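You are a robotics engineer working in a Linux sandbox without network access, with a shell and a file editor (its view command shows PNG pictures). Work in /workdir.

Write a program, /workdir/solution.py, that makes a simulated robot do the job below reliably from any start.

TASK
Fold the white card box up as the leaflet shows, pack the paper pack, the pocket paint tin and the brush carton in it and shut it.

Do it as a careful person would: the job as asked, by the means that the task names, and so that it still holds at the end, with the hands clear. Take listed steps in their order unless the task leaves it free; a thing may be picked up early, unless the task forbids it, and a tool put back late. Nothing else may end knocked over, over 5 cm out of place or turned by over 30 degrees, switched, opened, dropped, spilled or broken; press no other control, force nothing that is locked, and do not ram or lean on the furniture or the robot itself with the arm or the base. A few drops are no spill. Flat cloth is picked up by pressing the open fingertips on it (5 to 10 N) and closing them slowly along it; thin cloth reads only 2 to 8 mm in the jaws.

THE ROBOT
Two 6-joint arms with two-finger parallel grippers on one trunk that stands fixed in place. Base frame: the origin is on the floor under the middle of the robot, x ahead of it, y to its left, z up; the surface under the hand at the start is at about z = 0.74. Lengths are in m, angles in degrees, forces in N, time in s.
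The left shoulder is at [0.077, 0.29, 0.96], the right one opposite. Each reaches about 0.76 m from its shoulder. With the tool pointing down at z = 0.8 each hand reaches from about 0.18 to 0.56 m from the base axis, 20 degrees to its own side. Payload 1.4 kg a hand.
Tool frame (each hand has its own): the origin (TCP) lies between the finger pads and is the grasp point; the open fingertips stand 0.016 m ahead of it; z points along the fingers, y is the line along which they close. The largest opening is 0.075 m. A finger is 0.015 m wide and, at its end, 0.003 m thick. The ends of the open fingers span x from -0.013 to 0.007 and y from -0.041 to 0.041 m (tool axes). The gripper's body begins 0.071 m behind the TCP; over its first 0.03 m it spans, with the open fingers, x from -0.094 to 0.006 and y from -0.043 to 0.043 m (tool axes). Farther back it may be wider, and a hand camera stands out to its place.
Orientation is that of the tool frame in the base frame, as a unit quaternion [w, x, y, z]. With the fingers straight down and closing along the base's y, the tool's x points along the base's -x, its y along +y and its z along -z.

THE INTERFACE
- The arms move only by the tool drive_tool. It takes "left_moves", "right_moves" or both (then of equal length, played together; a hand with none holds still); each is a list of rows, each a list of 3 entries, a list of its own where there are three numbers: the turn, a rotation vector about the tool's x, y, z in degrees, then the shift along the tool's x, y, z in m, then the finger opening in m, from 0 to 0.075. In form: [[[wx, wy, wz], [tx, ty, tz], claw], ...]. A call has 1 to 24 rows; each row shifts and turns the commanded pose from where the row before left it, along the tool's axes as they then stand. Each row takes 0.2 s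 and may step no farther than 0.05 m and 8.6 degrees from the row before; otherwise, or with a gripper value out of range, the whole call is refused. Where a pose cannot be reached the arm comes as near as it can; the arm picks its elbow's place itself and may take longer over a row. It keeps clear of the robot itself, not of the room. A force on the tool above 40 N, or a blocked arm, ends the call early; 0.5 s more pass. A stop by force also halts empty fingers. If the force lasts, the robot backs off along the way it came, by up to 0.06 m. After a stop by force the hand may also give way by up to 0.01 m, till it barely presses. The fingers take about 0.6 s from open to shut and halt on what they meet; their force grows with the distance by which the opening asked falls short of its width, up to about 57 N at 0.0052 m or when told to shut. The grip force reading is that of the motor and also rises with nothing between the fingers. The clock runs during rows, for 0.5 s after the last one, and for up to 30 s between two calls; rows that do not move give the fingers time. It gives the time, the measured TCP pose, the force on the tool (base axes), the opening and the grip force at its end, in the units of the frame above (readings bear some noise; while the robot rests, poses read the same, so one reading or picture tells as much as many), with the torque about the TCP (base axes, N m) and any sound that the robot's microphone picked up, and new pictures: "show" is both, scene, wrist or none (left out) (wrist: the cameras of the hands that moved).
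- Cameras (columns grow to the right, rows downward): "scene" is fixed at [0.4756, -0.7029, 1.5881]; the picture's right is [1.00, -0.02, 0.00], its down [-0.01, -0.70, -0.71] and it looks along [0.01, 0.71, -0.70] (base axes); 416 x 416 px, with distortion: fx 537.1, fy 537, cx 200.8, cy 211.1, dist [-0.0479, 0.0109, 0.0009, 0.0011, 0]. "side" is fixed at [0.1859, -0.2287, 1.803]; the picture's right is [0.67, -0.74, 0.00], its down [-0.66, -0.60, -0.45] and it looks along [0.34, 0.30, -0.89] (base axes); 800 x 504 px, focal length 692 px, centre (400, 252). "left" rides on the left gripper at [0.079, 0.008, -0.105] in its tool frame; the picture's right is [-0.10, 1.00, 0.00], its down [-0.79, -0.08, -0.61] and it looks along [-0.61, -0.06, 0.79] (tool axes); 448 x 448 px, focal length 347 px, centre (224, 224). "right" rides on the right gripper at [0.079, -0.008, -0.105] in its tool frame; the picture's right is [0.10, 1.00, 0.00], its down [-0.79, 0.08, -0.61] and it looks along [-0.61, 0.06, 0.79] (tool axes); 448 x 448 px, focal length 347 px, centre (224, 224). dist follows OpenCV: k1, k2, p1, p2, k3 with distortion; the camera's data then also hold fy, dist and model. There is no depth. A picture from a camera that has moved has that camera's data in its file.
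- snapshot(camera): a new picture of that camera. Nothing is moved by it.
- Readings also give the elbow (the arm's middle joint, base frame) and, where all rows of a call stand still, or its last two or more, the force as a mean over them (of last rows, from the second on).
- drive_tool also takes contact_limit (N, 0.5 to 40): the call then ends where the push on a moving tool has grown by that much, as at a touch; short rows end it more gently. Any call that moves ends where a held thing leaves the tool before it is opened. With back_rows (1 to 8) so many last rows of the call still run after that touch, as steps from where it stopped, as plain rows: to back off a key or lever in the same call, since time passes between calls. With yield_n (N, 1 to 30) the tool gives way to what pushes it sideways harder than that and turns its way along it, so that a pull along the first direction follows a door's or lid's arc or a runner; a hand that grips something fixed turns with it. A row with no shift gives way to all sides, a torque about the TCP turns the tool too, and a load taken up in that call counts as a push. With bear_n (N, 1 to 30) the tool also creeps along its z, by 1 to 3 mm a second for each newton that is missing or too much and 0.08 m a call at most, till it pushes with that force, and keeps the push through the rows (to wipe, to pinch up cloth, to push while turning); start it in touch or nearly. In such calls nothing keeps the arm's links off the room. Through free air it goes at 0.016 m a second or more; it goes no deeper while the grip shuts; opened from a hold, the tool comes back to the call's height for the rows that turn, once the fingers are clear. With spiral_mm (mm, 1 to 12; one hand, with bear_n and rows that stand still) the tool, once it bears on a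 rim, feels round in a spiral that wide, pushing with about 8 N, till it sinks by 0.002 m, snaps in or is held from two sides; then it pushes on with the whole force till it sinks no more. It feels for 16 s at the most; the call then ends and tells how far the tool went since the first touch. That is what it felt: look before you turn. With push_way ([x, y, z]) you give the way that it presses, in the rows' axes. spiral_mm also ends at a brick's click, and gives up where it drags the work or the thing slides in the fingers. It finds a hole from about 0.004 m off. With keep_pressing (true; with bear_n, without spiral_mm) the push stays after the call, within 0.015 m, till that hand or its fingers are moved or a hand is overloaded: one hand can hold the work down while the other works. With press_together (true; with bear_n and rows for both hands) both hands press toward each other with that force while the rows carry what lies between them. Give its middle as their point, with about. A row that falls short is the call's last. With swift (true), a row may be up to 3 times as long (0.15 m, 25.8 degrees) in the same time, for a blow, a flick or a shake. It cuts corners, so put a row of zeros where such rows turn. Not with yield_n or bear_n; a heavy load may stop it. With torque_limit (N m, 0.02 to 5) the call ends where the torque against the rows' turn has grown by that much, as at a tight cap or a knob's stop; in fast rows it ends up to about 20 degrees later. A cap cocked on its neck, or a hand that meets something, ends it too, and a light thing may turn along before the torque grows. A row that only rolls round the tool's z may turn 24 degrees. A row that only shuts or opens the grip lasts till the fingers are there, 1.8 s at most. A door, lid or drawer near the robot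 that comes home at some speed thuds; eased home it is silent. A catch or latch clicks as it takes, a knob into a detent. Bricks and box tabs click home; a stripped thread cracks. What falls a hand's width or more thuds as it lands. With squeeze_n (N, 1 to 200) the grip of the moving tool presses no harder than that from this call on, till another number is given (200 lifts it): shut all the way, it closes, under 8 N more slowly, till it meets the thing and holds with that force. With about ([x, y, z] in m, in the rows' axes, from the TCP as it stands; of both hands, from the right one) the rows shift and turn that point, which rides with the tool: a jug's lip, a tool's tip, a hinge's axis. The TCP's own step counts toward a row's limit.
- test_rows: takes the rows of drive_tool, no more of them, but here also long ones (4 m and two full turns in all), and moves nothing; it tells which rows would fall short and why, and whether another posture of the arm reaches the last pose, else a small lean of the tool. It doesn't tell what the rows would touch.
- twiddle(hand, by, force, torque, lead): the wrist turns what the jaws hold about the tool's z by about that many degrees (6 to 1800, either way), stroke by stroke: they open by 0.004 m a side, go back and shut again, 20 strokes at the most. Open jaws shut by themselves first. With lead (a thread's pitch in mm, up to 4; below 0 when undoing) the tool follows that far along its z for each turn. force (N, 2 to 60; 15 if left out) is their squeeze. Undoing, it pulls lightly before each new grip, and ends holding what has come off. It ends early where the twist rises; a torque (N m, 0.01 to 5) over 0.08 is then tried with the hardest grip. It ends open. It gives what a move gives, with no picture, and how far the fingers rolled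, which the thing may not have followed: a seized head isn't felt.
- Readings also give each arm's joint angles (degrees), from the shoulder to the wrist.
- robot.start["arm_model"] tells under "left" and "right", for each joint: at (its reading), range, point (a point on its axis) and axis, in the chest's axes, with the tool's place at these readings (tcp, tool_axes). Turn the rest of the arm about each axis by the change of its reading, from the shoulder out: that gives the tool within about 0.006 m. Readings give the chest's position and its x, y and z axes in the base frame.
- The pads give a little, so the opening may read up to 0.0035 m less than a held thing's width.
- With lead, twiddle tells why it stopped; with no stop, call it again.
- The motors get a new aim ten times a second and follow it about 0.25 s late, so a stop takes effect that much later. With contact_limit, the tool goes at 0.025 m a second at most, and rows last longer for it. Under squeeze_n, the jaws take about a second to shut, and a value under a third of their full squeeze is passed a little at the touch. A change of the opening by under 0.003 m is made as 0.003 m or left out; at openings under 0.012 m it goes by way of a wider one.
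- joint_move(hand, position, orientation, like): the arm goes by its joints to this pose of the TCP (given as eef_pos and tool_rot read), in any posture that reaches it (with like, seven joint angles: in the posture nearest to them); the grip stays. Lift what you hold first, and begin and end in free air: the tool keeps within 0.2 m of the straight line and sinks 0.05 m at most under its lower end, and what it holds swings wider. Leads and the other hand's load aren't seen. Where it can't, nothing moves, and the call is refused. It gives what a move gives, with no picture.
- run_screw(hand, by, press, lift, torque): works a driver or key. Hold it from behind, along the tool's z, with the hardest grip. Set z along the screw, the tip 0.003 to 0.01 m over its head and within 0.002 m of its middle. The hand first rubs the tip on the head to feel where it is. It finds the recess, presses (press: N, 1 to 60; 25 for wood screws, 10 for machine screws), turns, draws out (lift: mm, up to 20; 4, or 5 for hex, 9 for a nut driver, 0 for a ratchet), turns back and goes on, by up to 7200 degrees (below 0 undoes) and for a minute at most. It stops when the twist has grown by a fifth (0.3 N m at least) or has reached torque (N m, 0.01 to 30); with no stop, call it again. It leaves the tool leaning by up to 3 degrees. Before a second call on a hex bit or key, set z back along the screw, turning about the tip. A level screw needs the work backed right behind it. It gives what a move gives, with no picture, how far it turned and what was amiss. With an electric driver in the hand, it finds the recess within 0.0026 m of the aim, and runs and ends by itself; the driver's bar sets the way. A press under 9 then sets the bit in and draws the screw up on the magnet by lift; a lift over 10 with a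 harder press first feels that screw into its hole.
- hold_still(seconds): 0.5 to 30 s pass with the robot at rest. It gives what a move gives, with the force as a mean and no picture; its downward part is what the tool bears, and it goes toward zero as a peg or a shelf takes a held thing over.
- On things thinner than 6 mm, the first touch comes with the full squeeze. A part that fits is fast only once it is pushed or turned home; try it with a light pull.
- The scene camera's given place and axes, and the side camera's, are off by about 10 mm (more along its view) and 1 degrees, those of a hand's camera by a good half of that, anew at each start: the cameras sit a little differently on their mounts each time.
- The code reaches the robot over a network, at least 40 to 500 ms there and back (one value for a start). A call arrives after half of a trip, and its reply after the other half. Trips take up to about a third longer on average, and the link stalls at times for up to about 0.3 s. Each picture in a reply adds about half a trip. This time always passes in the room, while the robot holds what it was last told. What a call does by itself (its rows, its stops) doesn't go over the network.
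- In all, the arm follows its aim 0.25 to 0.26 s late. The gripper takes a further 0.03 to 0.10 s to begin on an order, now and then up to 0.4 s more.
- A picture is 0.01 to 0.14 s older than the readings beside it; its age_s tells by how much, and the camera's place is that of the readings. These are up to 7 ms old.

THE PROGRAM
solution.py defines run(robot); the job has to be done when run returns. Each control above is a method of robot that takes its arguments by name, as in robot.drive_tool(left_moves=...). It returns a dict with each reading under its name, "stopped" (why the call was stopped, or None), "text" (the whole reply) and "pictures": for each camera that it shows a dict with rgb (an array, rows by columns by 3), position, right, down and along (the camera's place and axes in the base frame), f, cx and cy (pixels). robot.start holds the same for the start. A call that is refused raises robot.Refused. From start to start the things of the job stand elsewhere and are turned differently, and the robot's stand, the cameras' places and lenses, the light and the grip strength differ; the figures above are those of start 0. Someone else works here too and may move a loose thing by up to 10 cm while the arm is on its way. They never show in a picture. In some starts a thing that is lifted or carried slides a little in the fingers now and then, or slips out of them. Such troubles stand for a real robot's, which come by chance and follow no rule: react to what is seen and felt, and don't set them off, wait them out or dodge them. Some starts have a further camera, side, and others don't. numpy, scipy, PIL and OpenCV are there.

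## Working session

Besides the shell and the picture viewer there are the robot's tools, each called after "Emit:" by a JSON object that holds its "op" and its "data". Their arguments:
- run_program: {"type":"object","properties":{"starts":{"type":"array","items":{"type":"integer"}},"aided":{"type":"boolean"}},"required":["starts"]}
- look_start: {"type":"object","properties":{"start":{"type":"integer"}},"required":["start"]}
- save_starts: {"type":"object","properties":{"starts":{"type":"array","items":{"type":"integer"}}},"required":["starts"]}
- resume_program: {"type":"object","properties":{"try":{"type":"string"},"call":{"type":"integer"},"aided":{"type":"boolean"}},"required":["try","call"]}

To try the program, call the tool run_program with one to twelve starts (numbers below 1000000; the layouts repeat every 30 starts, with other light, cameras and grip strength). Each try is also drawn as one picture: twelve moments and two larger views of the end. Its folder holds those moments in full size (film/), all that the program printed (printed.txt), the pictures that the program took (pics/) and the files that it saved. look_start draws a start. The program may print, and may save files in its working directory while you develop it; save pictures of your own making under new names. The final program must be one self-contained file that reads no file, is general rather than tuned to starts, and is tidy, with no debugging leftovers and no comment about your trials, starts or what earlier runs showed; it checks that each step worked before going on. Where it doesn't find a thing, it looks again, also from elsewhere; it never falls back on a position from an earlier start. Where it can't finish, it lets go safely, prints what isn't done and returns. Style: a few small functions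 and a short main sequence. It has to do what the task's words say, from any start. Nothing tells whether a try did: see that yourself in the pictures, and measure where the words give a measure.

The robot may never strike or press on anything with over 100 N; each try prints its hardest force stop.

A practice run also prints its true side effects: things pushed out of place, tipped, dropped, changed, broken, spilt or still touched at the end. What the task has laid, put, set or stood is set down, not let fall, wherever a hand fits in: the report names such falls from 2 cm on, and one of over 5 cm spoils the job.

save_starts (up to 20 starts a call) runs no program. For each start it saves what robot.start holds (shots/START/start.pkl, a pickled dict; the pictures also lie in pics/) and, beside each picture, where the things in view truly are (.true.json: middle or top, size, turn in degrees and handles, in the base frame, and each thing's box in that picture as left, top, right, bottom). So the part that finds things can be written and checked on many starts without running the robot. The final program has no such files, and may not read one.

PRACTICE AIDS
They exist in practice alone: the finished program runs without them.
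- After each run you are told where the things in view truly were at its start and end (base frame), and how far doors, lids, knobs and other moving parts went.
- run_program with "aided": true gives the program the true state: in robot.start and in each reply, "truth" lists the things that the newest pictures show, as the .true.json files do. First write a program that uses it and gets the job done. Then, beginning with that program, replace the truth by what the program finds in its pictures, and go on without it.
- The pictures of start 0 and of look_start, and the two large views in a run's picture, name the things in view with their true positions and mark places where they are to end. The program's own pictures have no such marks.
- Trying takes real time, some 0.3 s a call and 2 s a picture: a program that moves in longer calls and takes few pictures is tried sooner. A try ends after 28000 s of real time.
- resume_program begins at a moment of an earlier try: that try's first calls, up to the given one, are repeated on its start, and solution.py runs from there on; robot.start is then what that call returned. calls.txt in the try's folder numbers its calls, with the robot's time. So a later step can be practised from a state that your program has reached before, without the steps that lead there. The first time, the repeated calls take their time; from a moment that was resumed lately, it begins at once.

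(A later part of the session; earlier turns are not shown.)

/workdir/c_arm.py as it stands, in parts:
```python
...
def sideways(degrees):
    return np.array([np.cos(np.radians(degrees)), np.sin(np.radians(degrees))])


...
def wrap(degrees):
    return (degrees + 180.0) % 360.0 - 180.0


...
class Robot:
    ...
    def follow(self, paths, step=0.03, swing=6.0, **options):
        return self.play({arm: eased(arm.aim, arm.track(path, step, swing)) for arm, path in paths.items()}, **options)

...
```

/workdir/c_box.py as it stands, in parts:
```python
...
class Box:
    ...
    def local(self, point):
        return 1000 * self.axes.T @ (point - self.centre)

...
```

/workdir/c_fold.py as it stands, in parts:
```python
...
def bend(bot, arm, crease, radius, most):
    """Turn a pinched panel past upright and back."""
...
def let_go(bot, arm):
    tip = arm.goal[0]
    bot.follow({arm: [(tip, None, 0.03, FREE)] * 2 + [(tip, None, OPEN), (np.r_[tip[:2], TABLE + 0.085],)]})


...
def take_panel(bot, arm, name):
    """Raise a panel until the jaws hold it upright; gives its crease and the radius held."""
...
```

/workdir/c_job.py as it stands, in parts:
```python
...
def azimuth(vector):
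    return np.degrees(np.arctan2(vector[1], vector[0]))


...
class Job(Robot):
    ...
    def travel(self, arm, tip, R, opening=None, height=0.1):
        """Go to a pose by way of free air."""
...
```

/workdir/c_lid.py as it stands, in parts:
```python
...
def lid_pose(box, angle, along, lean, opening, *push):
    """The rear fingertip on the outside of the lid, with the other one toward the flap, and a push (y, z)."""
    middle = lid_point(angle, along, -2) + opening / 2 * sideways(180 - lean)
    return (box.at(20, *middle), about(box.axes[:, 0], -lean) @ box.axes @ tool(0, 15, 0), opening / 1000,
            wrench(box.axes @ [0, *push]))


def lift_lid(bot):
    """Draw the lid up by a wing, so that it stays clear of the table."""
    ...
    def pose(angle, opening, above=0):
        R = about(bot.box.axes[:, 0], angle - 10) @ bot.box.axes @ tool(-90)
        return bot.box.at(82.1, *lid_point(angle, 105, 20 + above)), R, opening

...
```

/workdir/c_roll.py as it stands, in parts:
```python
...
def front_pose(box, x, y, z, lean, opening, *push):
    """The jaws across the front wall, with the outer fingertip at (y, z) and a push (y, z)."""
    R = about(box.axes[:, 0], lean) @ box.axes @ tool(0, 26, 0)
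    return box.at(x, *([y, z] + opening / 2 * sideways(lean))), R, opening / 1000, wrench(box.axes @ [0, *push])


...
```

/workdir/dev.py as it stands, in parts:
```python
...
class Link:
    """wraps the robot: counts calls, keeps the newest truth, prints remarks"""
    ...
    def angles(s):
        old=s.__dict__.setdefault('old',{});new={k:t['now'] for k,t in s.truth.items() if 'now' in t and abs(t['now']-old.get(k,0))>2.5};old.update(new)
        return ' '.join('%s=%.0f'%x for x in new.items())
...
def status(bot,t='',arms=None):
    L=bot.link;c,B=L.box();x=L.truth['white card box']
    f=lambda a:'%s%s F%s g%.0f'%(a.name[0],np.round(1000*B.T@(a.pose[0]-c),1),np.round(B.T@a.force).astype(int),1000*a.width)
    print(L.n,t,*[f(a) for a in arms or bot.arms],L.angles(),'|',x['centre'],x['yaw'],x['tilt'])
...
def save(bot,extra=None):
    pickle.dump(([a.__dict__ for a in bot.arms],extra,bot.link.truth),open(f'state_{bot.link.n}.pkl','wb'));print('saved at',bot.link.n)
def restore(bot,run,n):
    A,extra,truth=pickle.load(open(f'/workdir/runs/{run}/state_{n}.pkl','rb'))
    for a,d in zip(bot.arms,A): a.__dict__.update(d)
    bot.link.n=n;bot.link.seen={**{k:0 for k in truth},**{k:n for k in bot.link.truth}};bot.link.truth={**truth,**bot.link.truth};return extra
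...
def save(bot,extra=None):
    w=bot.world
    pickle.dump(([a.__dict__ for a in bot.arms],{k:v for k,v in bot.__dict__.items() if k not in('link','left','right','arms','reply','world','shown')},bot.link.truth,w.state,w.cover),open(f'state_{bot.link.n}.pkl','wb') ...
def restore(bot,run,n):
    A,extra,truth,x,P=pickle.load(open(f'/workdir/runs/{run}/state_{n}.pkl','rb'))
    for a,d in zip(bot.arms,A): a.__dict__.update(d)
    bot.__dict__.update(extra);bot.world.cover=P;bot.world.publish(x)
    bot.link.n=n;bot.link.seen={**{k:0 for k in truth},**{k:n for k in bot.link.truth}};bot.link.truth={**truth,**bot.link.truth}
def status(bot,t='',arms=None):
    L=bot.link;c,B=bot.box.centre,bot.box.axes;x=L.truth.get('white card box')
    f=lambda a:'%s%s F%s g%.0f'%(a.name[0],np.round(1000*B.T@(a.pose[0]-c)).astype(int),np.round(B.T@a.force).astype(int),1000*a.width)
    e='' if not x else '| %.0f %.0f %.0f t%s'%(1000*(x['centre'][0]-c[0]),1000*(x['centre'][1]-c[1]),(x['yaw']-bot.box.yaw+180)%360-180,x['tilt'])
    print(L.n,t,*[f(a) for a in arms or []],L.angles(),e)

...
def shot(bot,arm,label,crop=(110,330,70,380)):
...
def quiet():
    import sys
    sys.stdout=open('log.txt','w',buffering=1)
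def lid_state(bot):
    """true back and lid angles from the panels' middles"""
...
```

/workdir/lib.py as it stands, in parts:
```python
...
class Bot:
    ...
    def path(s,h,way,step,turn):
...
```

Emit:
{"op": "resume_program", "data": {"try": "078_start18", "call": 454, "aided": true}}

```text
start 18: the program ran to its end; ended at 921 s after 61 calls; force stops 0; side effects: kit box lid is still touched; kit box flap is still touched; kit box inner is still touched; picture: runs/079_start18/film.png
truly, at the start (base frame, m): white card box middle [0.425, 0.082, 0.741], turned 0.0 degrees; paper pack middle [0.293, -0.107, 0.748], turned 147.0 degrees; white card box inside top [0.425, 0.083, 0.743], turned 0.0 degrees; pocket paint tin middle [0.311, -0.221, 0.749], turned -162.0 degrees; brush carton middle [0.585, -0.137, 0.748], turned -134.0 degrees; white card box left side middle [0.313, 0.081, 0.741], turned to 0.0 degrees (shut 90.0, open 0.0); white card box left back ear middle [0.313, 0.182, 0.741], turned to 0.0 degrees (shut 90.0, open 0.0); white card box left front ear middle [0.313, -0.021, 0.741], turned to -0.0 degrees (shut 90.0, open 0.0); white card box back wall middle [0.424, 0.183, 0.741], turned to -0.0 degrees (shut 90.0, open 0.0); white card box front wall middle [0.425, -0.02, 0.741], turned to -0.0 degrees (shut 90.0, open 0.0); white card box wall top middle [0.425, -0.049, 0.741], turned to -0.0 degrees (shut 90.0, open 0.0); white card box left lid wing middle [0.323, 0.283, 0.741], turned to 0.0 degrees (shut 90.0, open 0.0); white card box inner wall middle [0.425, -0.077, 0.741], turned to -0.0 degrees (shut 90.0, open 0.0); white card box lid middle [0.424, 0.28, 0.741], turned to 0.0 degrees (shut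 90.0, open 0.0); white card box right side middle [0.536, 0.082, 0.741], turned to 0.0 degrees (shut 90.0, open 0.0); white card box right back ear middle [0.536, 0.183, 0.741], turned to 0.0 degrees (shut 90.0, open 0.0)
truly, at the end (base frame, m): white card box middle [0.4, 0.182, 0.819], turned 0.0 degrees; paper pack middle [0.293, -0.107, 0.748], turned 147.0 degrees; white card box inside top [0.4, 0.184, 0.819], turned 0.0 degrees; pocket paint tin middle [0.311, -0.221, 0.749], turned -162.0 degrees; brush carton middle [0.585, -0.137, 0.748], turned -134.0 degrees; white card box wall top middle [0.402, 0.135, 0.895], turned to 76.9 degrees (shut 90.0, open 0.0); white card box lid flap middle [0.402, 0.152, 0.872], turned to 138.0 degrees (shut 90.0, open 0.0); white card box inner wall middle [0.401, 0.128, 0.871], turned to 102.1 degrees (shut 90.0, open 0.0); white card box front wall middle [0.402, 0.121, 0.873], turned to 89.5 degrees (shut 90.0, open 0.0); white card box lid middle [0.401, 0.208, 0.862], turned to 92.6 degrees (shut 90.0, open 0.0); white card box right lid wing middle [0.483, 0.198, 0.843], turned to 87.8 degrees (shut 90.0, open 0.0); white card box right side middle [0.487, 0.191, 0.839], turned to 89.3 degrees (shut 90.0, open 0.0); white card box left lid wing middle [0.318, 0.198, 0.848], turned to 87.8 degrees (shut 90.0, open 0.0); white card box left side middle [0.314, 0.192, 0.845], turned to 89.3 degrees (shut 90.0, open 0.0); white card box back wall middle [0.4, 0.263, 0.81], turned to 87.2 degrees (shut 90.0, open 0.0); leaflet middle [0.755, 0.184, 0.873], turned -103.0 degrees
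truly, parts that move: white card box left side turns from 90 (shut) to 0 (open) degrees: 0 at the start, 0 to 89.3 on the way, 89.3 at the end; white card box left back ear turns from 90 (shut) to 0 (open) degrees: 0 at the start, 0 to 90.4 on the way, 89.4 at the end; white card box left front ear turns from 90 (shut) to 0 (open) degrees: -0 at the start, -0 to 89.8 on the way, 89.6 at the end; white card box back wall turns from 90 (shut) to 0 (open) degrees: -0 at the start, -2.5 to 90.5 on the way, 87.2 at the end; white card box front wall turns from 90 (shut) to 0 (open) degrees: -0 at the start, -0 to 90.3 on the way, 89.5 at the end; white card box wall top turns from 90 (shut) to 0 (open) degrees: -0 at the start, -0 to 79.2 on the way, 76.9 at the end; white card box left lid wing turns from 90 (shut) to 0 (open) degrees: 0 at the start, 0 to 87.8 on the way, 87.8 at the end; white card box inner wall turns from 90 (shut) to 0 (open) degrees: -0 at the start, -0 to 102.1 on the way, 102.1 at the end
```

```bash
cd /workdir && cat runs/079_start18/log.txt | cut -c1-150
```

```text
457 see at 387 174 -1 
459 pinched l(82,231,22)F(1,-0,-6)g2  | 17 1 -0 t1
460 lifted l(84,157,137)F(-2,-2,1)g2 lid=14 | 17 1 -0 t1
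461 let go l(81,205,108)F(-0,-2,2)g40 lid=-1 | 16 1 -0 t1
      back? -2 [102   2] lid -1 [195  29] flap 101 [257  63] LW? 87  RW 90 
saved at 465
466 (7, 190, 32, 66, 0, 0) l(20,292,45)F(0,0,3)g66  | 16 1 -0 t1
468 (7, 160, 42, 66, 0, 0) l(22,270,46)F(-0,-1,2)g66 flap=130 | 16 1 -0 t1
470 (10, 128, 45, 66, 0, 0) l(19,230,51)F(1,-1,1)g66 flap=101 | 16 1 -0 t0
472 (45, 123, 45, 66, 0, 0) l(19,184,138)F(0,-2,1)g66 lid=7 | 17 -0 -0 t1
474 (90, 123, 40, 50, -1.5, 0) l(19,67,188)F(1,-1,-1)g50  | 17 -0 -0 t1
476 (105, 123, 30, 40, -2, 0) l(17,25,181)F(1,-2,-1)g40 lid=14 | 17 -0 -0 t1
478 (115, 123, 25, 28, -2, -1) l(17,8,169)F(1,-2,-4)g28 lid=26 | 17 -0 -0 t1
480 (115, 123, 25, 28, 0, -5) l(16,13,162)F(0,-0,-5)g28 flap=110 | 17 -0 -0 t0
      back 90 [77 28] lid 26 [ 44 117] flap 116 [  0 164] LW 87  RW 90 
saved at 482
483 off r(-38,-151,74)F(-2,-5,6)g27 l(15,15,159)F(-0,-0,-4)g28 back=90 flap=120 | 16 -3 -0 t0
saved at 484
485 (125, 123, 15, 26, 0, -4) l(16,-2,147)F(-1,0,-1)g25 lid=34 flap=129 | 16 -4 -0 t0
      back 90 [77 27] lid 34 [ 36 111] flap 129 [-10 150] LW 87  RW 90 
487 (135, 123, 6, 26, 0, -3) l(16,-18,134)F(-1,-0,-1)g25 lid=44 | 16 -4 -0 t0
      back 90 [77 27] lid 44 [ 26 102] flap 129 [-27 132] LW 87  RW 90 
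489 (150, 123, 0, 24, 0, -2.5) l(17,-36,112)F(0,-1,-3)g25 lid=58 flap=125 | 16 -4 -0 t0
      back 90 [77 27] lid 58 [15 89] flap 125 [-44 106] LW 87  RW 90 
492 (160, 123, 0, 22, 0, -2) l(17,-39,100)F(2,-2,-11)g26 back=86 lid=69 flap=122 | 16 -4 -0 t0
      back 86 [79 27] lid 69 [16 82] flap 122 [-46  93] LW 87  RW 90 
495 (170, 123, 0, 21, 0, -2) l(17,-46,82)F(3,-2,-15)g27 lid=78 RB=89 | 16 -4 -0 t0
      back 86 [79 27] lid 78 [12 71] flap 121 [-52  71] LW 87  RW 90 
498 (180, 123, 0, 20, 0, -3) l(18,-38,72)F(5,-4,-25)g27 lid=92 flap=134 | 17 -2 -0 t12
      back 87 [82 26] lid 92 [18 66] flap 134 [-41  64] LW 88  RW 90 
501 (180, 123, 0, 20, 0, -10) l(17,-39,68)F(4,-3,-31)g27  | 17 -2 -0 t11
      back 87 [81 26] lid 92 [16 64] flap 135 [-42  60] LW 88  RW 90 
504 (180, 123, 0, 20, 0, -20) l(12,-39,58)F(3,-1,-40)g27  | 16 -1 -1 t8
      back 87 [81 26] lid 93 [15 61] flap 134 [-44  54] LW 88  RW 90 
saved at 506
508 (175, 123, 0, 20, 0, 0) l(22,-34,75)F(1,-4,-6)g24 flap=142 RW=88 | 20 2 1 t12
      back 87 [82 26] lid 93 [18 65] flap 142 [-39  64] LW 88  RW 88 
510 (165, 123, 0, 20, 0, 0) l(24,-40,86)F(-1,-3,0)g22  | 22 -8 2 t17
      back 87 [82 25] lid 93 [22 70] flap 143 [-34  75] LW 88  RW 88 
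512 (150, 123, 0, 24, 0, 0) l(17,-41,109)F(-1,0,6)g24  | 13 -14 1 t20
      back 87 [81 43] lid 93 [24 90] flap 139 [-33  97] LW 88  RW 88 
514 (130, 123, 6, 26, 0, 0) l(17,-15,142)F(-1,0,4)g27 flap=138 | 14 8 1 t24
      back 87 [81 70] lid 93 [ 26 122] flap 138 [-30 132] LW 88  RW 88 
```

View /workdir/runs/079_start18/shots.png

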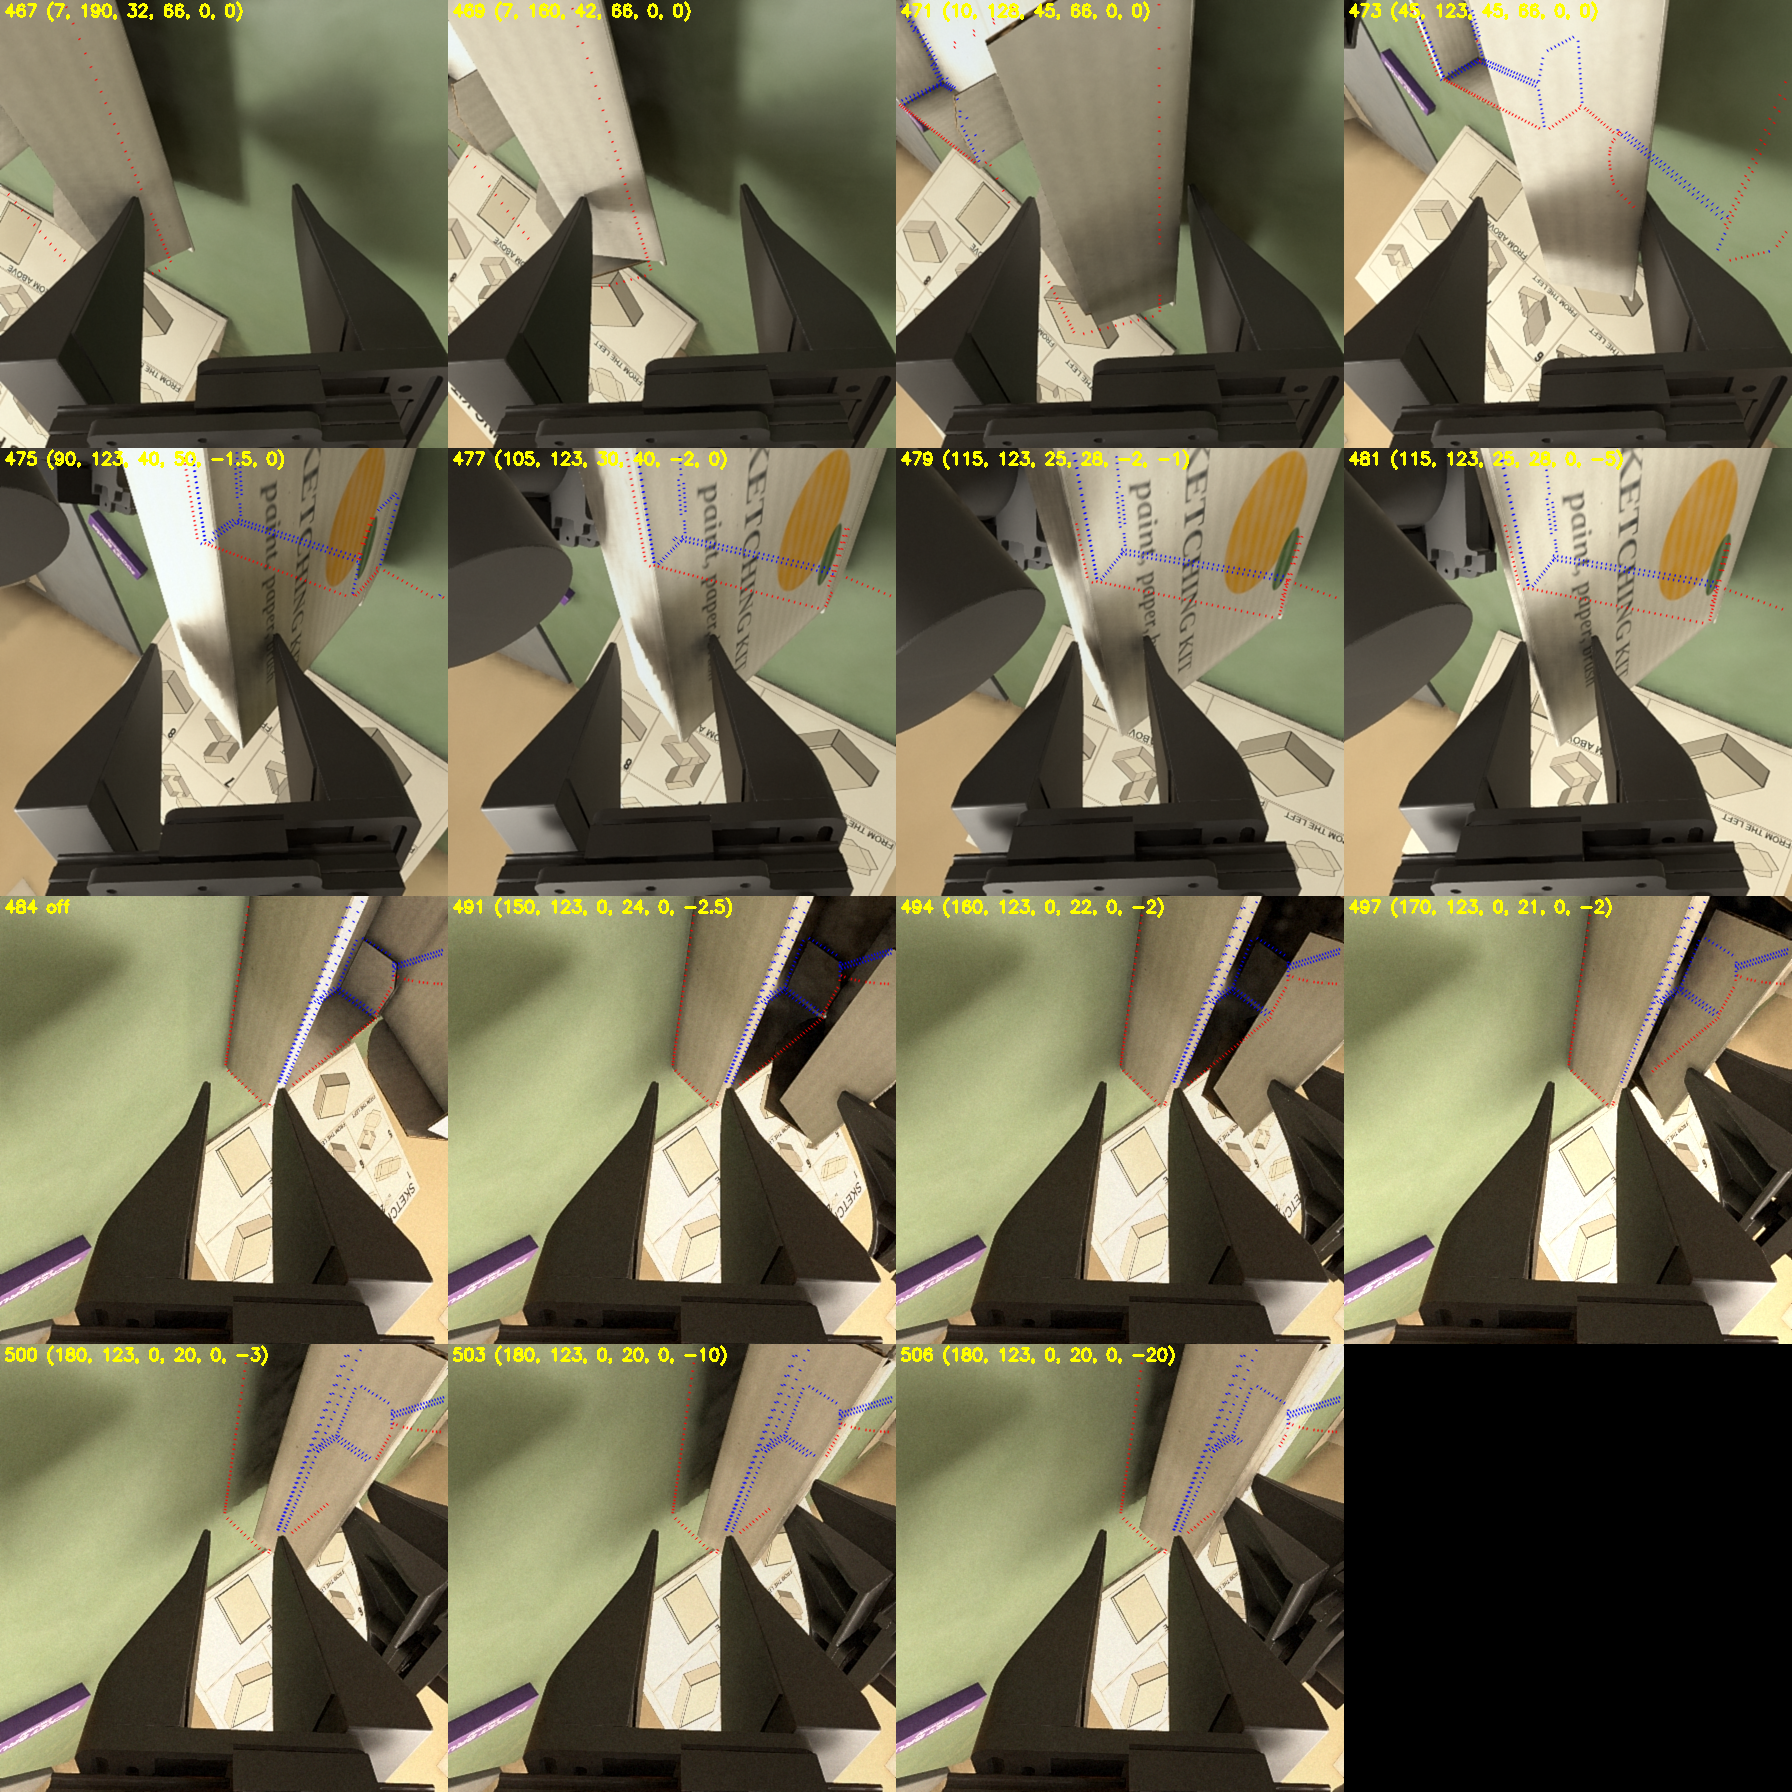

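```bash
cd /workdir && cat > solution.py <<'E'
import sys; sys.path.insert(0,'/workdir')
from c_lid import *
from dev import *
def run(robot):
    quiet()
    bot=Job(Link(robot));left,right=bot.arms;w=bot.world
    restore(bot,'079_start18',484);bot.link.angles()
    box=bot.box
    for k in [(125,123,15,28,0,-4),(135,120,8,32,0,-3),(145,118,5,42,0,-3),(155,118,5,60,0,-2.5),(163,118,5,60,0,-2),(170,118,5,60,0,-2),(180,118,5,60,0,-3),(180,118,5,60,0,-10)]:
        bot.follow({left:[lid_pose(box,*k)]},step=0.008); status(bot,str(k),[left]); lid_state(bot)
        if k[0]>160: shot(bot,right,str(k),(0,330,130,448))
    save(bot)
    bot.link.hold_still(seconds=5)
    for k in [(175,118,5,60,0,0),(165,118,5,60,0,0),(150,118,5,60,0,0),(135,118,6,60,0,0)]:
        bot.follow({left:[lid_pose(box,*k)]},step=0.008); status(bot,str(k),[left]); lid_state(bot)
    bot.link.hold_still(seconds=20);lid_state(bot)
E
```

```text
(no output)
```

Emit:
{"op": "resume_program", "data": {"try": "079_start18", "call": 484, "aided": true}}

```text
start 18: the program ran to its end; ended at 940 s after 31 calls; force stops 0; side effects: kit box lid is still touched; picture: runs/080_start18/film.png
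truly, at the start (base frame, m): white card box middle [0.425, 0.082, 0.741], turned 0.0 degrees; paper pack middle [0.293, -0.107, 0.748], turned 147.0 degrees; white card box inside top [0.425, 0.083, 0.743], turned 0.0 degrees; pocket paint tin middle [0.311, -0.221, 0.749], turned -162.0 degrees; brush carton middle [0.585, -0.137, 0.748], turned -134.0 degrees; white card box left side middle [0.313, 0.081, 0.741], turned to 0.0 degrees (shut 90.0, open 0.0); white card box left back ear middle [0.313, 0.182, 0.741], turned to 0.0 degrees (shut 90.0, open 0.0); white card box left front ear middle [0.313, -0.021, 0.741], turned to -0.0 degrees (shut 90.0, open 0.0); white card box back wall middle [0.424, 0.183, 0.741], turned to -0.0 degrees (shut 90.0, open 0.0); white card box front wall middle [0.425, -0.02, 0.741], turned to -0.0 degrees (shut 90.0, open 0.0); white card box wall top middle [0.425, -0.049, 0.741], turned to -0.0 degrees (shut 90.0, open 0.0); white card box left lid wing middle [0.323, 0.283, 0.741], turned to 0.0 degrees (shut 90.0, open 0.0); white card box inner wall middle [0.425, -0.077, 0.741], turned to -0.0 degrees (shut 90.0, open 0.0); white card box lid middle [0.424, 0.28, 0.741], turned to 0.0 degrees (shut 90.0, open 0.0); white card box right side middle [0.536, 0.082, 0.741], turned to 0.0 degrees (shut 90.0, open 0.0); white card box right back ear middle [0.536, 0.183, 0.741], turned to 0.0 degrees (shut 90.0, open 0.0)
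truly, at the end (base frame, m): white card box middle [0.402, 0.161, 0.742], turned -2.0 degrees; paper pack middle [0.293, -0.107, 0.748], turned 147.0 degrees; pocket paint tin middle [0.311, -0.221, 0.749], turned -162.0 degrees; brush carton middle [0.585, -0.137, 0.748], turned -134.0 degrees; white card box lid flap middle [0.401, 0.134, 0.872], turned to 100.7 degrees (shut 90.0, open 0.0); white card box lid middle [0.403, 0.196, 0.84], turned to 58.1 degrees (shut 90.0, open 0.0); white card box wall top middle [0.4, 0.087, 0.792], turned to 76.9 degrees (shut 90.0, open 0.0); white card box front wall middle [0.399, 0.084, 0.767], turned to 89.6 degrees (shut 90.0, open 0.0); white card box right lid wing middle [0.484, 0.178, 0.829], turned to 90.0 degrees (shut 90.0, open 0.0); white card box inner wall middle [0.4, 0.091, 0.768], turned to 102.1 degrees (shut 90.0, open 0.0); white card box left lid wing middle [0.319, 0.183, 0.829], turned to 87.3 degrees (shut 90.0, open 0.0); white card box right side middle [0.488, 0.158, 0.767], turned to 89.7 degrees (shut 90.0, open 0.0); white card box left side middle [0.315, 0.163, 0.767], turned to 89.5 degrees (shut 90.0, open 0.0); white card box right back ear middle [0.462, 0.233, 0.767], turned to 89.1 degrees (shut 90.0, open 0.0); white card box back wall middle [0.404, 0.243, 0.766], turned to 78.0 degrees (shut 90.0, open 0.0); leaflet middle [0.755, 0.184, 0.873], turned -103.0 degrees
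truly, parts that move: white card box left side turns from 90 (shut) to 0 (open) degrees: 0 at the start, 0 to 89.5 on the way, 89.5 at the end; white card box left back ear turns from 90 (shut) to 0 (open) degrees: 0 at the start, 0 to 90.4 on the way, 90.4 at the end; white card box left front ear turns from 90 (shut) to 0 (open) degrees: -0 at the start, -0 to 89.8 on the way, 89.6 at the end; white card box back wall turns from 90 (shut) to 0 (open) degrees: -0 at the start, -1.9 to 90.5 on the way, 78 at the end; white card box front wall turns from 90 (shut) to 0 (open) degrees: -0 at the start, -0 to 90.3 on the way, 89.6 at the end; white card box wall top turns from 90 (shut) to 0 (open) degrees: -0 at the start, -0 to 79.1 on the way, 76.9 at the end; white card box left lid wing turns from 90 (shut) to 0 (open) degrees: 0 at the start, 0 to 87.9 on the way, 87.3 at the end; white card box inner wall turns from 90 (shut) to 0 (open) degrees: -0 at the start, -0 to 102.1 on the way, 102.1 at the end
```

```bash
cd /workdir && cat runs/080_start18/log.txt | cut -c1-150
```

```text
485 (125, 123, 15, 28, 0, -4) l(15,-2,148)F(-1,-0,-2)g28 lid=34 | 16 -3 -0 t0
      back 90 [77 27] lid 34 [ 36 111] flap 122 [-12 151] LW 87  RW 90 
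487 (135, 120, 8, 32, 0, -3) l(15,-19,132)F(-0,-0,-0)g32 lid=45 flap=115 | 16 -3 -0 t0
      back 90 [77 27] lid 45 [ 25 102] flap 115 [-32 133] LW 87  RW 90 
489 (145, 118, 5, 42, 0, -3) l(15,-33,113)F(-0,-1,0)g42 lid=55 flap=101 | 15 -4 -0 t0
      back 90 [76 27] lid 55 [17 92] flap 101 [-50 113] LW 87  RW 90 
491 (155, 118, 5, 60, 0, -2.5) l(13,-50,97)F(0,-1,-0)g60 lid=64 | 14 -10 -0 t0
      back 90 [77 27] lid 64 [12 83] flap 101 [-58  94] LW 87  RW 90 
493 (163, 118, 5, 60, 0, -2) l(13,-57,83)F(1,-2,-6)g60 lid=72 | 14 -11 -0 t0
      back 90 [76 27] lid 72 [ 7 73] flap 101 [-63  73] LW 87  RW 90 
496 (170, 118, 5, 60, 0, -2) l(13,-60,70)F(1,-2,-6)g60 lid=81 | 14 -11 -0 t0
      back 90 [76 27] lid 81 [ 5 62] flap 101 [-65  52] LW 88  RW 90 
499 (180, 118, 5, 60, 0, -3) l(13,-62,50)F(1,-2,-7)g60 lid=92 | 14 -11 -0 t0
      back 90 [76 27] lid 92 [ 4 48] flap 101 [-62  24] LW 88  RW 90 
502 (180, 118, 5, 60, 0, -10) l(12,-62,49)F(1,-1,-14)g60  | 14 -11 -0 t0
      back 90 [76 27] lid 92 [ 4 48] flap 101 [-62  24] LW 88  RW 90 
saved at 504
506 (175, 118, 5, 60, 0, 0) l(20,-63,62)F(-1,-0,7)g60 lid=88 | 15 -12 -0 t0
      back 89 [77 27] lid 88 [ 6 55] flap 101 [-63  38] LW 88  RW 90 
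508 (165, 118, 5, 60, 0, 0) l(19,-66,82)F(-2,1,7)g60 back=86 lid=80 RB=90 | 15 -13 -1 t0
      back 86 [79 27] lid 80 [10 68] flap 101 [-60  64] LW 88  RW 90 
510 (150, 118, 5, 60, 0, 0) l(18,-54,111)F(-2,1,8)g60 lid=67 | 15 -13 -1 t0
      back 84 [79 27] lid 67 [20 86] flap 101 [-49 102] LW 88  RW 90 
512 (135, 118, 6, 60, 0, 0) l(18,-35,135)F(-2,1,9)g60 back=78 lid=58 | 15 -13 -1 t0
      back 78 [82 26] lid 58 [ 35 100] flap 101 [-27 132] LW 87  RW 90 
      back 78 [82 26] lid 58 [ 35 100] flap 101 [-27 132] LW 87  RW 90 
```

```bash
cd /workdir && cat > solution.py <<'E'
import sys; sys.path.insert(0,'/workdir')
from c_lid import *
from dev import *
def run(robot):
    quiet()
    bot=Job(Link(robot));left,right=bot.arms;w=bot.world
    restore(bot,'079_start18',484);bot.link.angles()
    box=bot.box
    bot.follow({left:[lid_pose(box,*k) for k in [(125,123,15,28,0,-4),(135,120,8,32,0,-3),(145,116,5,42,0,-3),(155,112,5,60,0,-2.5),(163,110,5,60,0,-2),(170,110,5,60,0,-2),(180,110,5,60,0,-3),(180,110,5,60,0,-8)]]},step=0.008); status(bot,'shut',[left]); lid_state(bot)
    for i in range(6): bot.link.hold_still(seconds=30)
    for k in [(175,110,5,60,0,0),(165,110,5,60,0,0),(150,110,5,60,0,0),(135,118,6,60,0,0),(115,123,20,60,0,0),(90,123,35,60,0,0)]:
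        bot.follow({left:[lid_pose(box,*k)]},step=0.008); status(bot,str(k),[left]); lid_state(bot)
E
```

```text
(no output)
```

Emit:
{"op": "resume_program", "data": {"try": "079_start18", "call": 484, "aided": true}}

```text
start 18: the program ran to its end; ended at 1095 s after 20 calls; force stops 0; side effects: none; picture: runs/081_start18/film.png
truly, at the start (base frame, m): white card box middle [0.425, 0.082, 0.741], turned 0.0 degrees; paper pack middle [0.293, -0.107, 0.748], turned 147.0 degrees; white card box inside top [0.425, 0.083, 0.743], turned 0.0 degrees; pocket paint tin middle [0.311, -0.221, 0.749], turned -162.0 degrees; brush carton middle [0.585, -0.137, 0.748], turned -134.0 degrees; white card box left side middle [0.313, 0.081, 0.741], turned to 0.0 degrees (shut 90.0, open 0.0); white card box left back ear middle [0.313, 0.182, 0.741], turned to 0.0 degrees (shut 90.0, open 0.0); white card box left front ear middle [0.313, -0.021, 0.741], turned to -0.0 degrees (shut 90.0, open 0.0); white card box back wall middle [0.424, 0.183, 0.741], turned to -0.0 degrees (shut 90.0, open 0.0); white card box front wall middle [0.425, -0.02, 0.741], turned to -0.0 degrees (shut 90.0, open 0.0); white card box wall top middle [0.425, -0.049, 0.741], turned to -0.0 degrees (shut 90.0, open 0.0); white card box left lid wing middle [0.323, 0.283, 0.741], turned to 0.0 degrees (shut 90.0, open 0.0); white card box inner wall middle [0.425, -0.077, 0.741], turned to -0.0 degrees (shut 90.0, open 0.0); white card box lid middle [0.424, 0.28, 0.741], turned to 0.0 degrees (shut 90.0, open 0.0); white card box right side middle [0.536, 0.082, 0.741], turned to 0.0 degrees (shut 90.0, open 0.0); white card box right back ear middle [0.536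, 0.183, 0.741], turned to 0.0 degrees (shut 90.0, open 0.0)
truly, at the end (base frame, m): white card box middle [0.404, 0.168, 0.742], turned -1.0 degrees; paper pack middle [0.293, -0.107, 0.748], turned 147.0 degrees; white card box inside top [0.404, 0.169, 0.743], turned -1.0 degrees; pocket paint tin middle [0.311, -0.221, 0.749], turned -162.0 degrees; brush carton middle [0.585, -0.137, 0.748], turned -134.0 degrees; white card box lid flap middle [0.405, 0.207, 0.905], turned to 100.7 degrees (shut 90.0, open 0.0); white card box lid middle [0.406, 0.249, 0.849], turned to 57.6 degrees (shut 90.0, open 0.0); white card box wall top middle [0.402, 0.094, 0.792], turned to 76.8 degrees (shut 90.0, open 0.0); white card box front wall middle [0.402, 0.091, 0.767], turned to 89.6 degrees (shut 90.0, open 0.0); white card box inner wall middle [0.402, 0.098, 0.768], turned to 102.2 degrees (shut 90.0, open 0.0); white card box right lid wing middle [0.487, 0.228, 0.845], turned to 90.0 degrees (shut 90.0, open 0.0); white card box left lid wing middle [0.322, 0.232, 0.845], turned to 87.2 degrees (shut 90.0, open 0.0); white card box left side middle [0.317, 0.17, 0.767], turned to 89.6 degrees (shut 90.0, open 0.0); white card box right back ear middle [0.464, 0.24, 0.767], turned to 89.1 degrees (shut 90.0, open 0.0); white card box back wall middle [0.406, 0.259, 0.762], turned to 52.9 degrees (shut 90.0, open 0.0); white card box left back ear middle [0.347, 0.243, 0.767], turned to 88.3 degrees (shut 90.0, open 0.0)
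truly, parts that move: white card box left side turns from 90 (shut) to 0 (open) degrees: 0 at the start, 0 to 89.6 on the way, 89.6 at the end; white card box left back ear turns from 90 (shut) to 0 (open) degrees: 0 at the start, 0 to 88.3 on the way, 88.3 at the end; white card box left front ear turns from 90 (shut) to 0 (open) degrees: -0 at the start, -0 to -0 on the way, -0 at the end; white card box back wall turns from 90 (shut) to 0 (open) degrees: -0 at the start, -0 to 90.5 on the way, 52.9 at the end; white card box front wall turns from 90 (shut) to 0 (open) degrees: -0 at the start, -0 to 89.6 on the way, 89.6 at the end; white card box wall top turns from 90 (shut) to 0 (open) degrees: -0 at the start, -0 to 76.9 on the way, 76.8 at the end; white card box left lid wing turns from 90 (shut) to 0 (open) degrees: 0 at the start, 0 to 87.9 on the way, 87.2 at the end; white card box inner wall turns from 90 (shut) to 0 (open) degrees: -0 at the start, -0 to 102.2 on the way, 102.2 at the end
```

```bash
cd /workdir && cat runs/081_start18/log.txt | cut -c1-150
```

```text
485 shut l(12,-55,49)F(1,-1,-12)g60 lid=92 flap=101 | 15 -4 -0 t0
      back 90 [76 27] lid 93 [ 4 48] flap 101 [-62  24] LW 88  RW 90 
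493 (175, 110, 5, 60, 0, 0) l(19,-58,62)F(-1,-1,5)g60 lid=88 | 17 -5 -0 t0
      back 89 [77 27] lid 88 [ 6 55] flap 101 [-63  38] LW 88  RW 90 
495 (165, 110, 5, 60, 0, 0) l(19,-58,80)F(-2,1,8)g60 back=86 lid=81 RB=90 | 17 -6 -0 t0
      back 86 [78 27] lid 81 [10 67] flap 101 [-60  62] LW 88  RW 90 
497 (150, 110, 5, 60, 0, 0) l(18,-48,106)F(-1,1,8)g60 lid=69 | 17 -6 -0 t0
      back 84 [79 27] lid 69 [18 84] flap 101 [-51  97] LW 88  RW 90 
499 (135, 118, 6, 60, 0, 0) l(18,-36,134)F(-2,1,9)g60 back=80 lid=59 | 17 -6 -0 t0
      back 80 [81 26] lid 59 [31 98] flap 101 [-33 127] LW 87  RW 90 
501 (115, 123, 20, 60, 0, 0) l(20,-2,171)F(-1,1,5)g60 back=64 | 17 -6 -0 t0
      back 64 [87 24] lid 58 [ 61 108] flap 101 [  9 155] LW 87  RW 90 
503 (90, 123, 35, 60, 0, 0) l(19,64,187)F(-1,2,5)g60 back=53 | 17 -6 -0 t0
      back 53 [91 22] lid 58 [ 81 109] flap 101 [ 39 165] LW 87  RW 90 
```

```bash
cd /workdir && cat >> c_lid.py <<'E'


def corner_pose(box, angle, flap, *push):
    """One fingertip on the lid and the other on its flap, which they fold to an angle."""
    span = 28 * sideways(angle) + 24 * sideways(angle + flap) + 2 * sideways(angle + 90) - 1.4 * sideways(angle + flap + 90)
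    return lid_pose(box, angle, 115, wrap(180 - azimuth(span)), np.linalg.norm(span), *push)
E
cat > solution.py <<'E'
import sys; sys.path.insert(0,'/workdir')
from c_lid import *
from dev import *
def run(robot):
    quiet()
    bot=Job(Link(robot));left,right=bot.arms;w=bot.world
    restore(bot,'076_start18',400);bot.link.angles()
    crease,radius=take_panel(bot,left,'flap');save(bot);bend(bot,left,crease,radius,108);let_go(bot,left)
    lift_lid(bot)
    box=bot.box
    tip,R,o=lid_pose(box,8,205,25,75,0,0)[:3]
    bot.travel(left,tip,R,o,0.125); lid_state(bot); save(bot)
    for k in [(7,190,32,75,0,0),(7,160,42,75,0,0),(10,128,45,75,0,0),(45,120,45,75,0,0),(90,115,45,75,-1.5,0),(115,115,42,75,-2,-1)]:
        bot.follow({left:[lid_pose(box,*k)]},step=0.012); status(bot,str(k),[left])
    for k in [(115,50,-2,-1),(115,68,0,-3)]:
        bot.follow({left:[corner_pose(box,*k)]},step=0.008); status(bot,str(k),[left]); shot(bot,left,str(k))
    lid_state(bot); save(bot)
    y=box.local(right.pose[0])[1]-5
    bot.follow({right:[front_pose(box,-35,y-5,24,2,24,0,0),front_pose(box,-35,y-5,60,25,26,0,0),front_pose(box,-35,y-80,70,45,26,0,0),front_pose(box,-35,y-200,90,45,26,0,0)]},step=0.01); status(bot,'off',[right,left]);save(bot)
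    for k in [(125,72,0,-3),(140,80,0,-2),(150,92,0,-2),(157,104,0,-2),(167,104,0,-2)]:
        bot.follow({left:[corner_pose(box,*k)]},step=0.008); status(bot,str(k)+'gf%.0f'%left.grip,[left]); lid_state(bot); shot(bot,left,str(k))
    for k in [(167,115,-15,60,0,-2),(170,115,0,60,0,-3),(180,115,5,60,0,-6)]:
        bot.follow({left:[lid_pose(box,*k)]},step=0.008); status(bot,str(k),[left]); lid_state(bot); shot(bot,left,str(k))
    save(bot)
    for k in [(175,115,5,60,0,0),(165,115,5,60,0,0),(150,115,5,60,0,0)]:
        bot.follow({left:[lid_pose(box,*k)]},step=0.008); status(bot,str(k),[left]); lid_state(bot)
    bot.link.hold_still(seconds=20);lid_state(bot)
E
```

```text
(no output)
```

Emit:
{"op": "resume_program", "data": {"try": "076_start18", "call": 400, "aided": true}}

```text
start 18: the program ran to its end; ended at 901 s after 88 calls; force stops 0; side effects: kit box lid is still touched; picture: runs/082_start18/film.png
truly, at the start (base frame, m): white card box middle [0.425, 0.082, 0.741], turned 0.0 degrees; paper pack middle [0.293, -0.107, 0.748], turned 147.0 degrees; white card box inside top [0.425, 0.083, 0.743], turned 0.0 degrees; pocket paint tin middle [0.311, -0.221, 0.749], turned -162.0 degrees; brush carton middle [0.585, -0.137, 0.748], turned -134.0 degrees; white card box left side middle [0.313, 0.081, 0.741], turned to 0.0 degrees (shut 90.0, open 0.0); white card box left back ear middle [0.313, 0.182, 0.741], turned to 0.0 degrees (shut 90.0, open 0.0); white card box left front ear middle [0.313, -0.021, 0.741], turned to -0.0 degrees (shut 90.0, open 0.0); white card box back wall middle [0.424, 0.183, 0.741], turned to -0.0 degrees (shut 90.0, open 0.0); white card box front wall middle [0.425, -0.02, 0.741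], turned to -0.0 degrees (shut 90.0, open 0.0); white card box wall top middle [0.425, -0.049, 0.741], turned to -0.0 degrees (shut 90.0, open 0.0); white card box left lid wing middle [0.323, 0.283, 0.741], turned to 0.0 degrees (shut 90.0, open 0.0); white card box inner wall middle [0.425, -0.077, 0.741], turned to -0.0 degrees (shut 90.0, open 0.0); white card box lid middle [0.424, 0.28, 0.741], turned to 0.0 degrees (shut 90.0, open 0.0); white card box right side middle [0.536, 0.082, 0.741], turned to 0.0 degrees (shut 90.0, open 0.0); white card box right back ear middle [0.536, 0.183, 0.741], turned to 0.0 degrees (shut 90.0, open 0.0)
truly, at the end (base frame, m): white card box middle [0.391, -0.078, 0.752], turned -7.0 degrees; paper pack middle [0.293, -0.108, 0.748], turned 147.0 degrees; white card box inside top [0.391, -0.076, 0.754], turned -7.0 degrees; pocket paint tin middle [0.311, -0.221, 0.749], turned -162.0 degrees; brush carton middle [0.585, -0.137, 0.748], turned -134.0 degrees; white card box lid flap middle [0.422, 0.142, 0.865], turned to 63.6 degrees (shut 90.0, open 0.0); white card box left front ear middle [0.327, -0.142, 0.787], turned to 89.6 degrees (shut 90.0, open 0.0); white card box wall top middle [0.386, -0.147, 0.81], turned to 76.7 degrees (shut 90.0, open 0.0); white card box inner wall middle [0.385, -0.145, 0.785], turned to 102.3 degrees (shut 90.0, open 0.0); white card box front wall middle [0.384, -0.152, 0.784], turned to 89.6 degrees (shut 90.0, open 0.0); white card box lid middle [0.414, 0.098, 0.796], turned to 43.2 degrees (shut 90.0, open 0.0); white card box left side middle [0.306, -0.066, 0.781], turned to 88.8 degrees (shut 90.0, open 0.0); white card box left lid wing middle [0.331, 0.097, 0.816], turned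 to 87.0 degrees (shut 90.0, open 0.0); white card box right lid wing middle [0.495, 0.078, 0.808], turned to 89.9 degrees (shut 90.0, open 0.0); white card box back wall middle [0.403, 0.023, 0.746], turned to 6.1 degrees (shut 90.0, open 0.0); white card box left back ear middle [0.342, 0.003, 0.774], turned to 90.2 degrees (shut 90.0, open 0.0)
truly, parts that move: white card box left side turns from 90 (shut) to 0 (open) degrees: 0 at the start, 0 to 90.2 on the way, 88.8 at the end; white card box left back ear turns from 90 (shut) to 0 (open) degrees: 0 at the start, -0.5 to 160.6 on the way, 90.2 at the end; white card box left front ear turns from 90 (shut) to 0 (open) degrees: -0 at the start, -0.7 to 154.3 on the way, 89.6 at the end; white card box back wall turns from 90 (shut) to 0 (open) degrees: -0 at the start, -17.6 to 64 on the way, 6.1 at the end; white card box front wall turns from 90 (shut) to 0 (open) degrees: -0 at the start, -1.6 to 90.7 on the way, 89.6 at the end; white card box wall top turns from 90 (shut) to 0 (open) degrees: -0 at the start, -0.2 to 81.8 on the way, 76.7 at the end; white card box left lid wing turns from 90 (shut) to 0 (open) degrees: 0 at the start, 0 to 151.2 on the way, 87 at the end; white card box inner wall turns from 90 (shut) to 0 (open) degrees: -0 at the start, -0 to 133.5 on the way, 102.3 at the end
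```

```bash
cd /workdir && cat runs/082_start18/log.txt | cut -c1-150
```

```text
403 see flap 1/1 at 387 177 -1 [1.  0.6 1.  0.6]
  prise 65/68 gf6 lean 26 g58/45 gf10 [45.8] guess 19
412 see flap 18/18 at 387 177 -1 [1.  0.5 0.9 0.6]
  prise 67/68 gf7 lean 23 g55/42 gf8 [61.1] guess 31
421 see flap 28/27 at 387 177 -1 [1.  0.6 0.9 0.6]
424 pinched 16 gf7 l(-24,267,27)F(0,-0,0)g3 flap=88 | 17 -2 -0 t1
saved at 424
426 bent 108 l(-24,261,27)F(1,1,1)g3 flap=106 | 17 -2 -0 t1
431 see at 387 175 -1 
433 pinched l(82,230,21)F(1,-0,-5)g2 flap=60 | 17 0 -0 t1
434 lifted l(84,156,136)F(-1,-2,1)g2 lid=14 | 17 -1 -0 t1
435 let go l(81,204,109)F(-0,-1,2)g40 lid=-1 | 16 0 -0 t1
      back? -2 [101   2] lid -1 [196  27] flap 60 [272  60] LW 87  RW 90 
saved at 439
440 (7, 190, 32, 75, 0, 0) l(20,285,48)F(0,1,3)g75  | 16 0 -0 t1
441 (7, 160, 42, 75, 0, 0) l(20,259,49)F(0,1,3)g75  | 16 0 -0 t1
442 (10, 128, 45, 75, 0, 0) l(19,227,54)F(1,-1,0)g75  | 16 0 -0 t1
443 (45, 120, 45, 75, 0, 0) l(19,181,139)F(0,-2,1)g75 lid=8 | 16 0 -0 t1
444 (90, 115, 45, 75, -1.5, 0) l(19,62,189)F(1,-2,1)g75 lid=10 | 16 -1 -0 t1
445 (115, 115, 42, 75, -2, -1) l(19,25,177)F(3,-11,-5)g75 flap=56 | 17 -1 -1 t0
446 (115, 50, -2, -1) l(27,53,164)F(2,-11,1)g51 LB=97 lid=-11 flap=99 | 21 -15 -2 t0
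448 (115, 68, 0, -3) l(27,50,162)F(-0,-8,0)g47 flap=106 | 21 -17 -2 t0
      back? -2 [118   2] lid -9 [ 86 122] flap 106 [ 77 190] LW 87  RW 90 
saved at 450
  STOP 451 stopped in row 12 (left hand): the held thing left the tool; the commanded pose is now the measured one
452 off r(-35,-283,95)F(-3,-5,6)g25 l(21,14,169)F(-0,-0,-2)g43 LB=91 back=64 top=77 lid=-3 flap=64 | 18 -218 -2 t19
saved at 452
453 (125, 72, 0, -3)gf2 l(12,-6,147)F(0,-0,-3)g44 back=4 lid=3 flap=78 | 9 -225 -2 t16
      back 4 [ 97 116] lid 3 [188 150] flap 78 [251 197] LW 87  RW 90 
  STOP 456 stopped in row 3 (left hand): the held thing left the tool; the commanded pose is now the measured one
457 (140, 80, 0, -2)gf6 l(14,-36,128)F(1,1,-4)g42 back=19 lid=14 | 2 -248 -4 t7
      back 19 [99 67] lid 14 [179 121] flap 77 [227 183] LW 87  RW 90 
460 (150, 92, 0, -2)gf7 l(14,-55,105)F(1,3,1)g39 back=-14 lid=66 flap=74 | -2 -253 -4 t6
      back -14 [100  37] lid 66 [168  89] flap 74 [198 162] LW 87  RW 90 
  STOP 463 stopped in row 3 (left hand): the held thing left the tool; the commanded pose is now the measured one
464 (157, 104, 0, -2)gf12 l(15,-69,104)F(3,4,-1)g35 lid=77 flap=69 | -8 -255 -3 t10
      back -14 [100  23] lid 77 [157  79] flap 69 [176 157] LW 87  RW 90 
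  STOP 467 stopped in row 5 (right hand): the held thing left the tool; the commanded pose is now the measured one
  STOP 468 stopped in row 1 (left hand): the held thing left the tool; the commanded pose is now the measured one
469 (167, 104, 0, -2)gf12 l(17,-80,97)F(4,6,-8)g36 back=8 lid=74 flap=64 | 2 -251 -7 t9
      back 8 [100   2] lid 74 [147  70] flap 64 [153 152] LW 87  RW 90 
472 (167, 115, -15, 60, 0, -2) l(17,-53,70)F(0,-1,-4)g60 lid=50 flap=67 | 4 -255 -6 t10
      back 8 [101   2] lid 50 [173  55] flap 67 [211 127] LW 87  RW 90 
475 (170, 115, 0, 60, 0, -3) l(11,-52,64)F(0,-2,-1)g60 lid=45 flap=61 | 4 -254 -5 t10
      back 8 [100   2] lid 45 [177  51] flap 61 [223 120] LW 87  RW 90 
478 (180, 115, 5, 60, 0, -6) l(9,-41,44)F(0,-4,-8)g61 lid=35 flap=69 | 4 -255 -5 t10
      back 8 [100   2] lid 35 [185  41] flap 69 [241 100] LW 87  RW 90 
saved at 480
481 (175, 115, 5, 60, 0, 0) l(16,-55,63)F(-1,-1,6)g60 lid=42 flap=64 | 5 -256 -6 t9
      back 8 [101   2] lid 42 [179  49] flap 64 [228 116] LW 87  RW 90 
483 (165, 115, 5, 60, 0, 0) l(19,-58,81)F(-2,0,8)g60  | 5 -254 -6 t6
      back 7 [101   6] lid 43 [176  57] flap 64 [221 127] LW 87  RW 90 
485 (150, 115, 5, 60, 0, 0) l(17,-51,108)F(-2,1,8)g60  | 4 -253 -6 t6
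      back 6 [102   6] lid 43 [177  56] flap 64 [222 126] LW 87  RW 90 
      back 6 [102   6] lid 43 [177  56] flap 64 [222 125] LW 87  RW 90 
```

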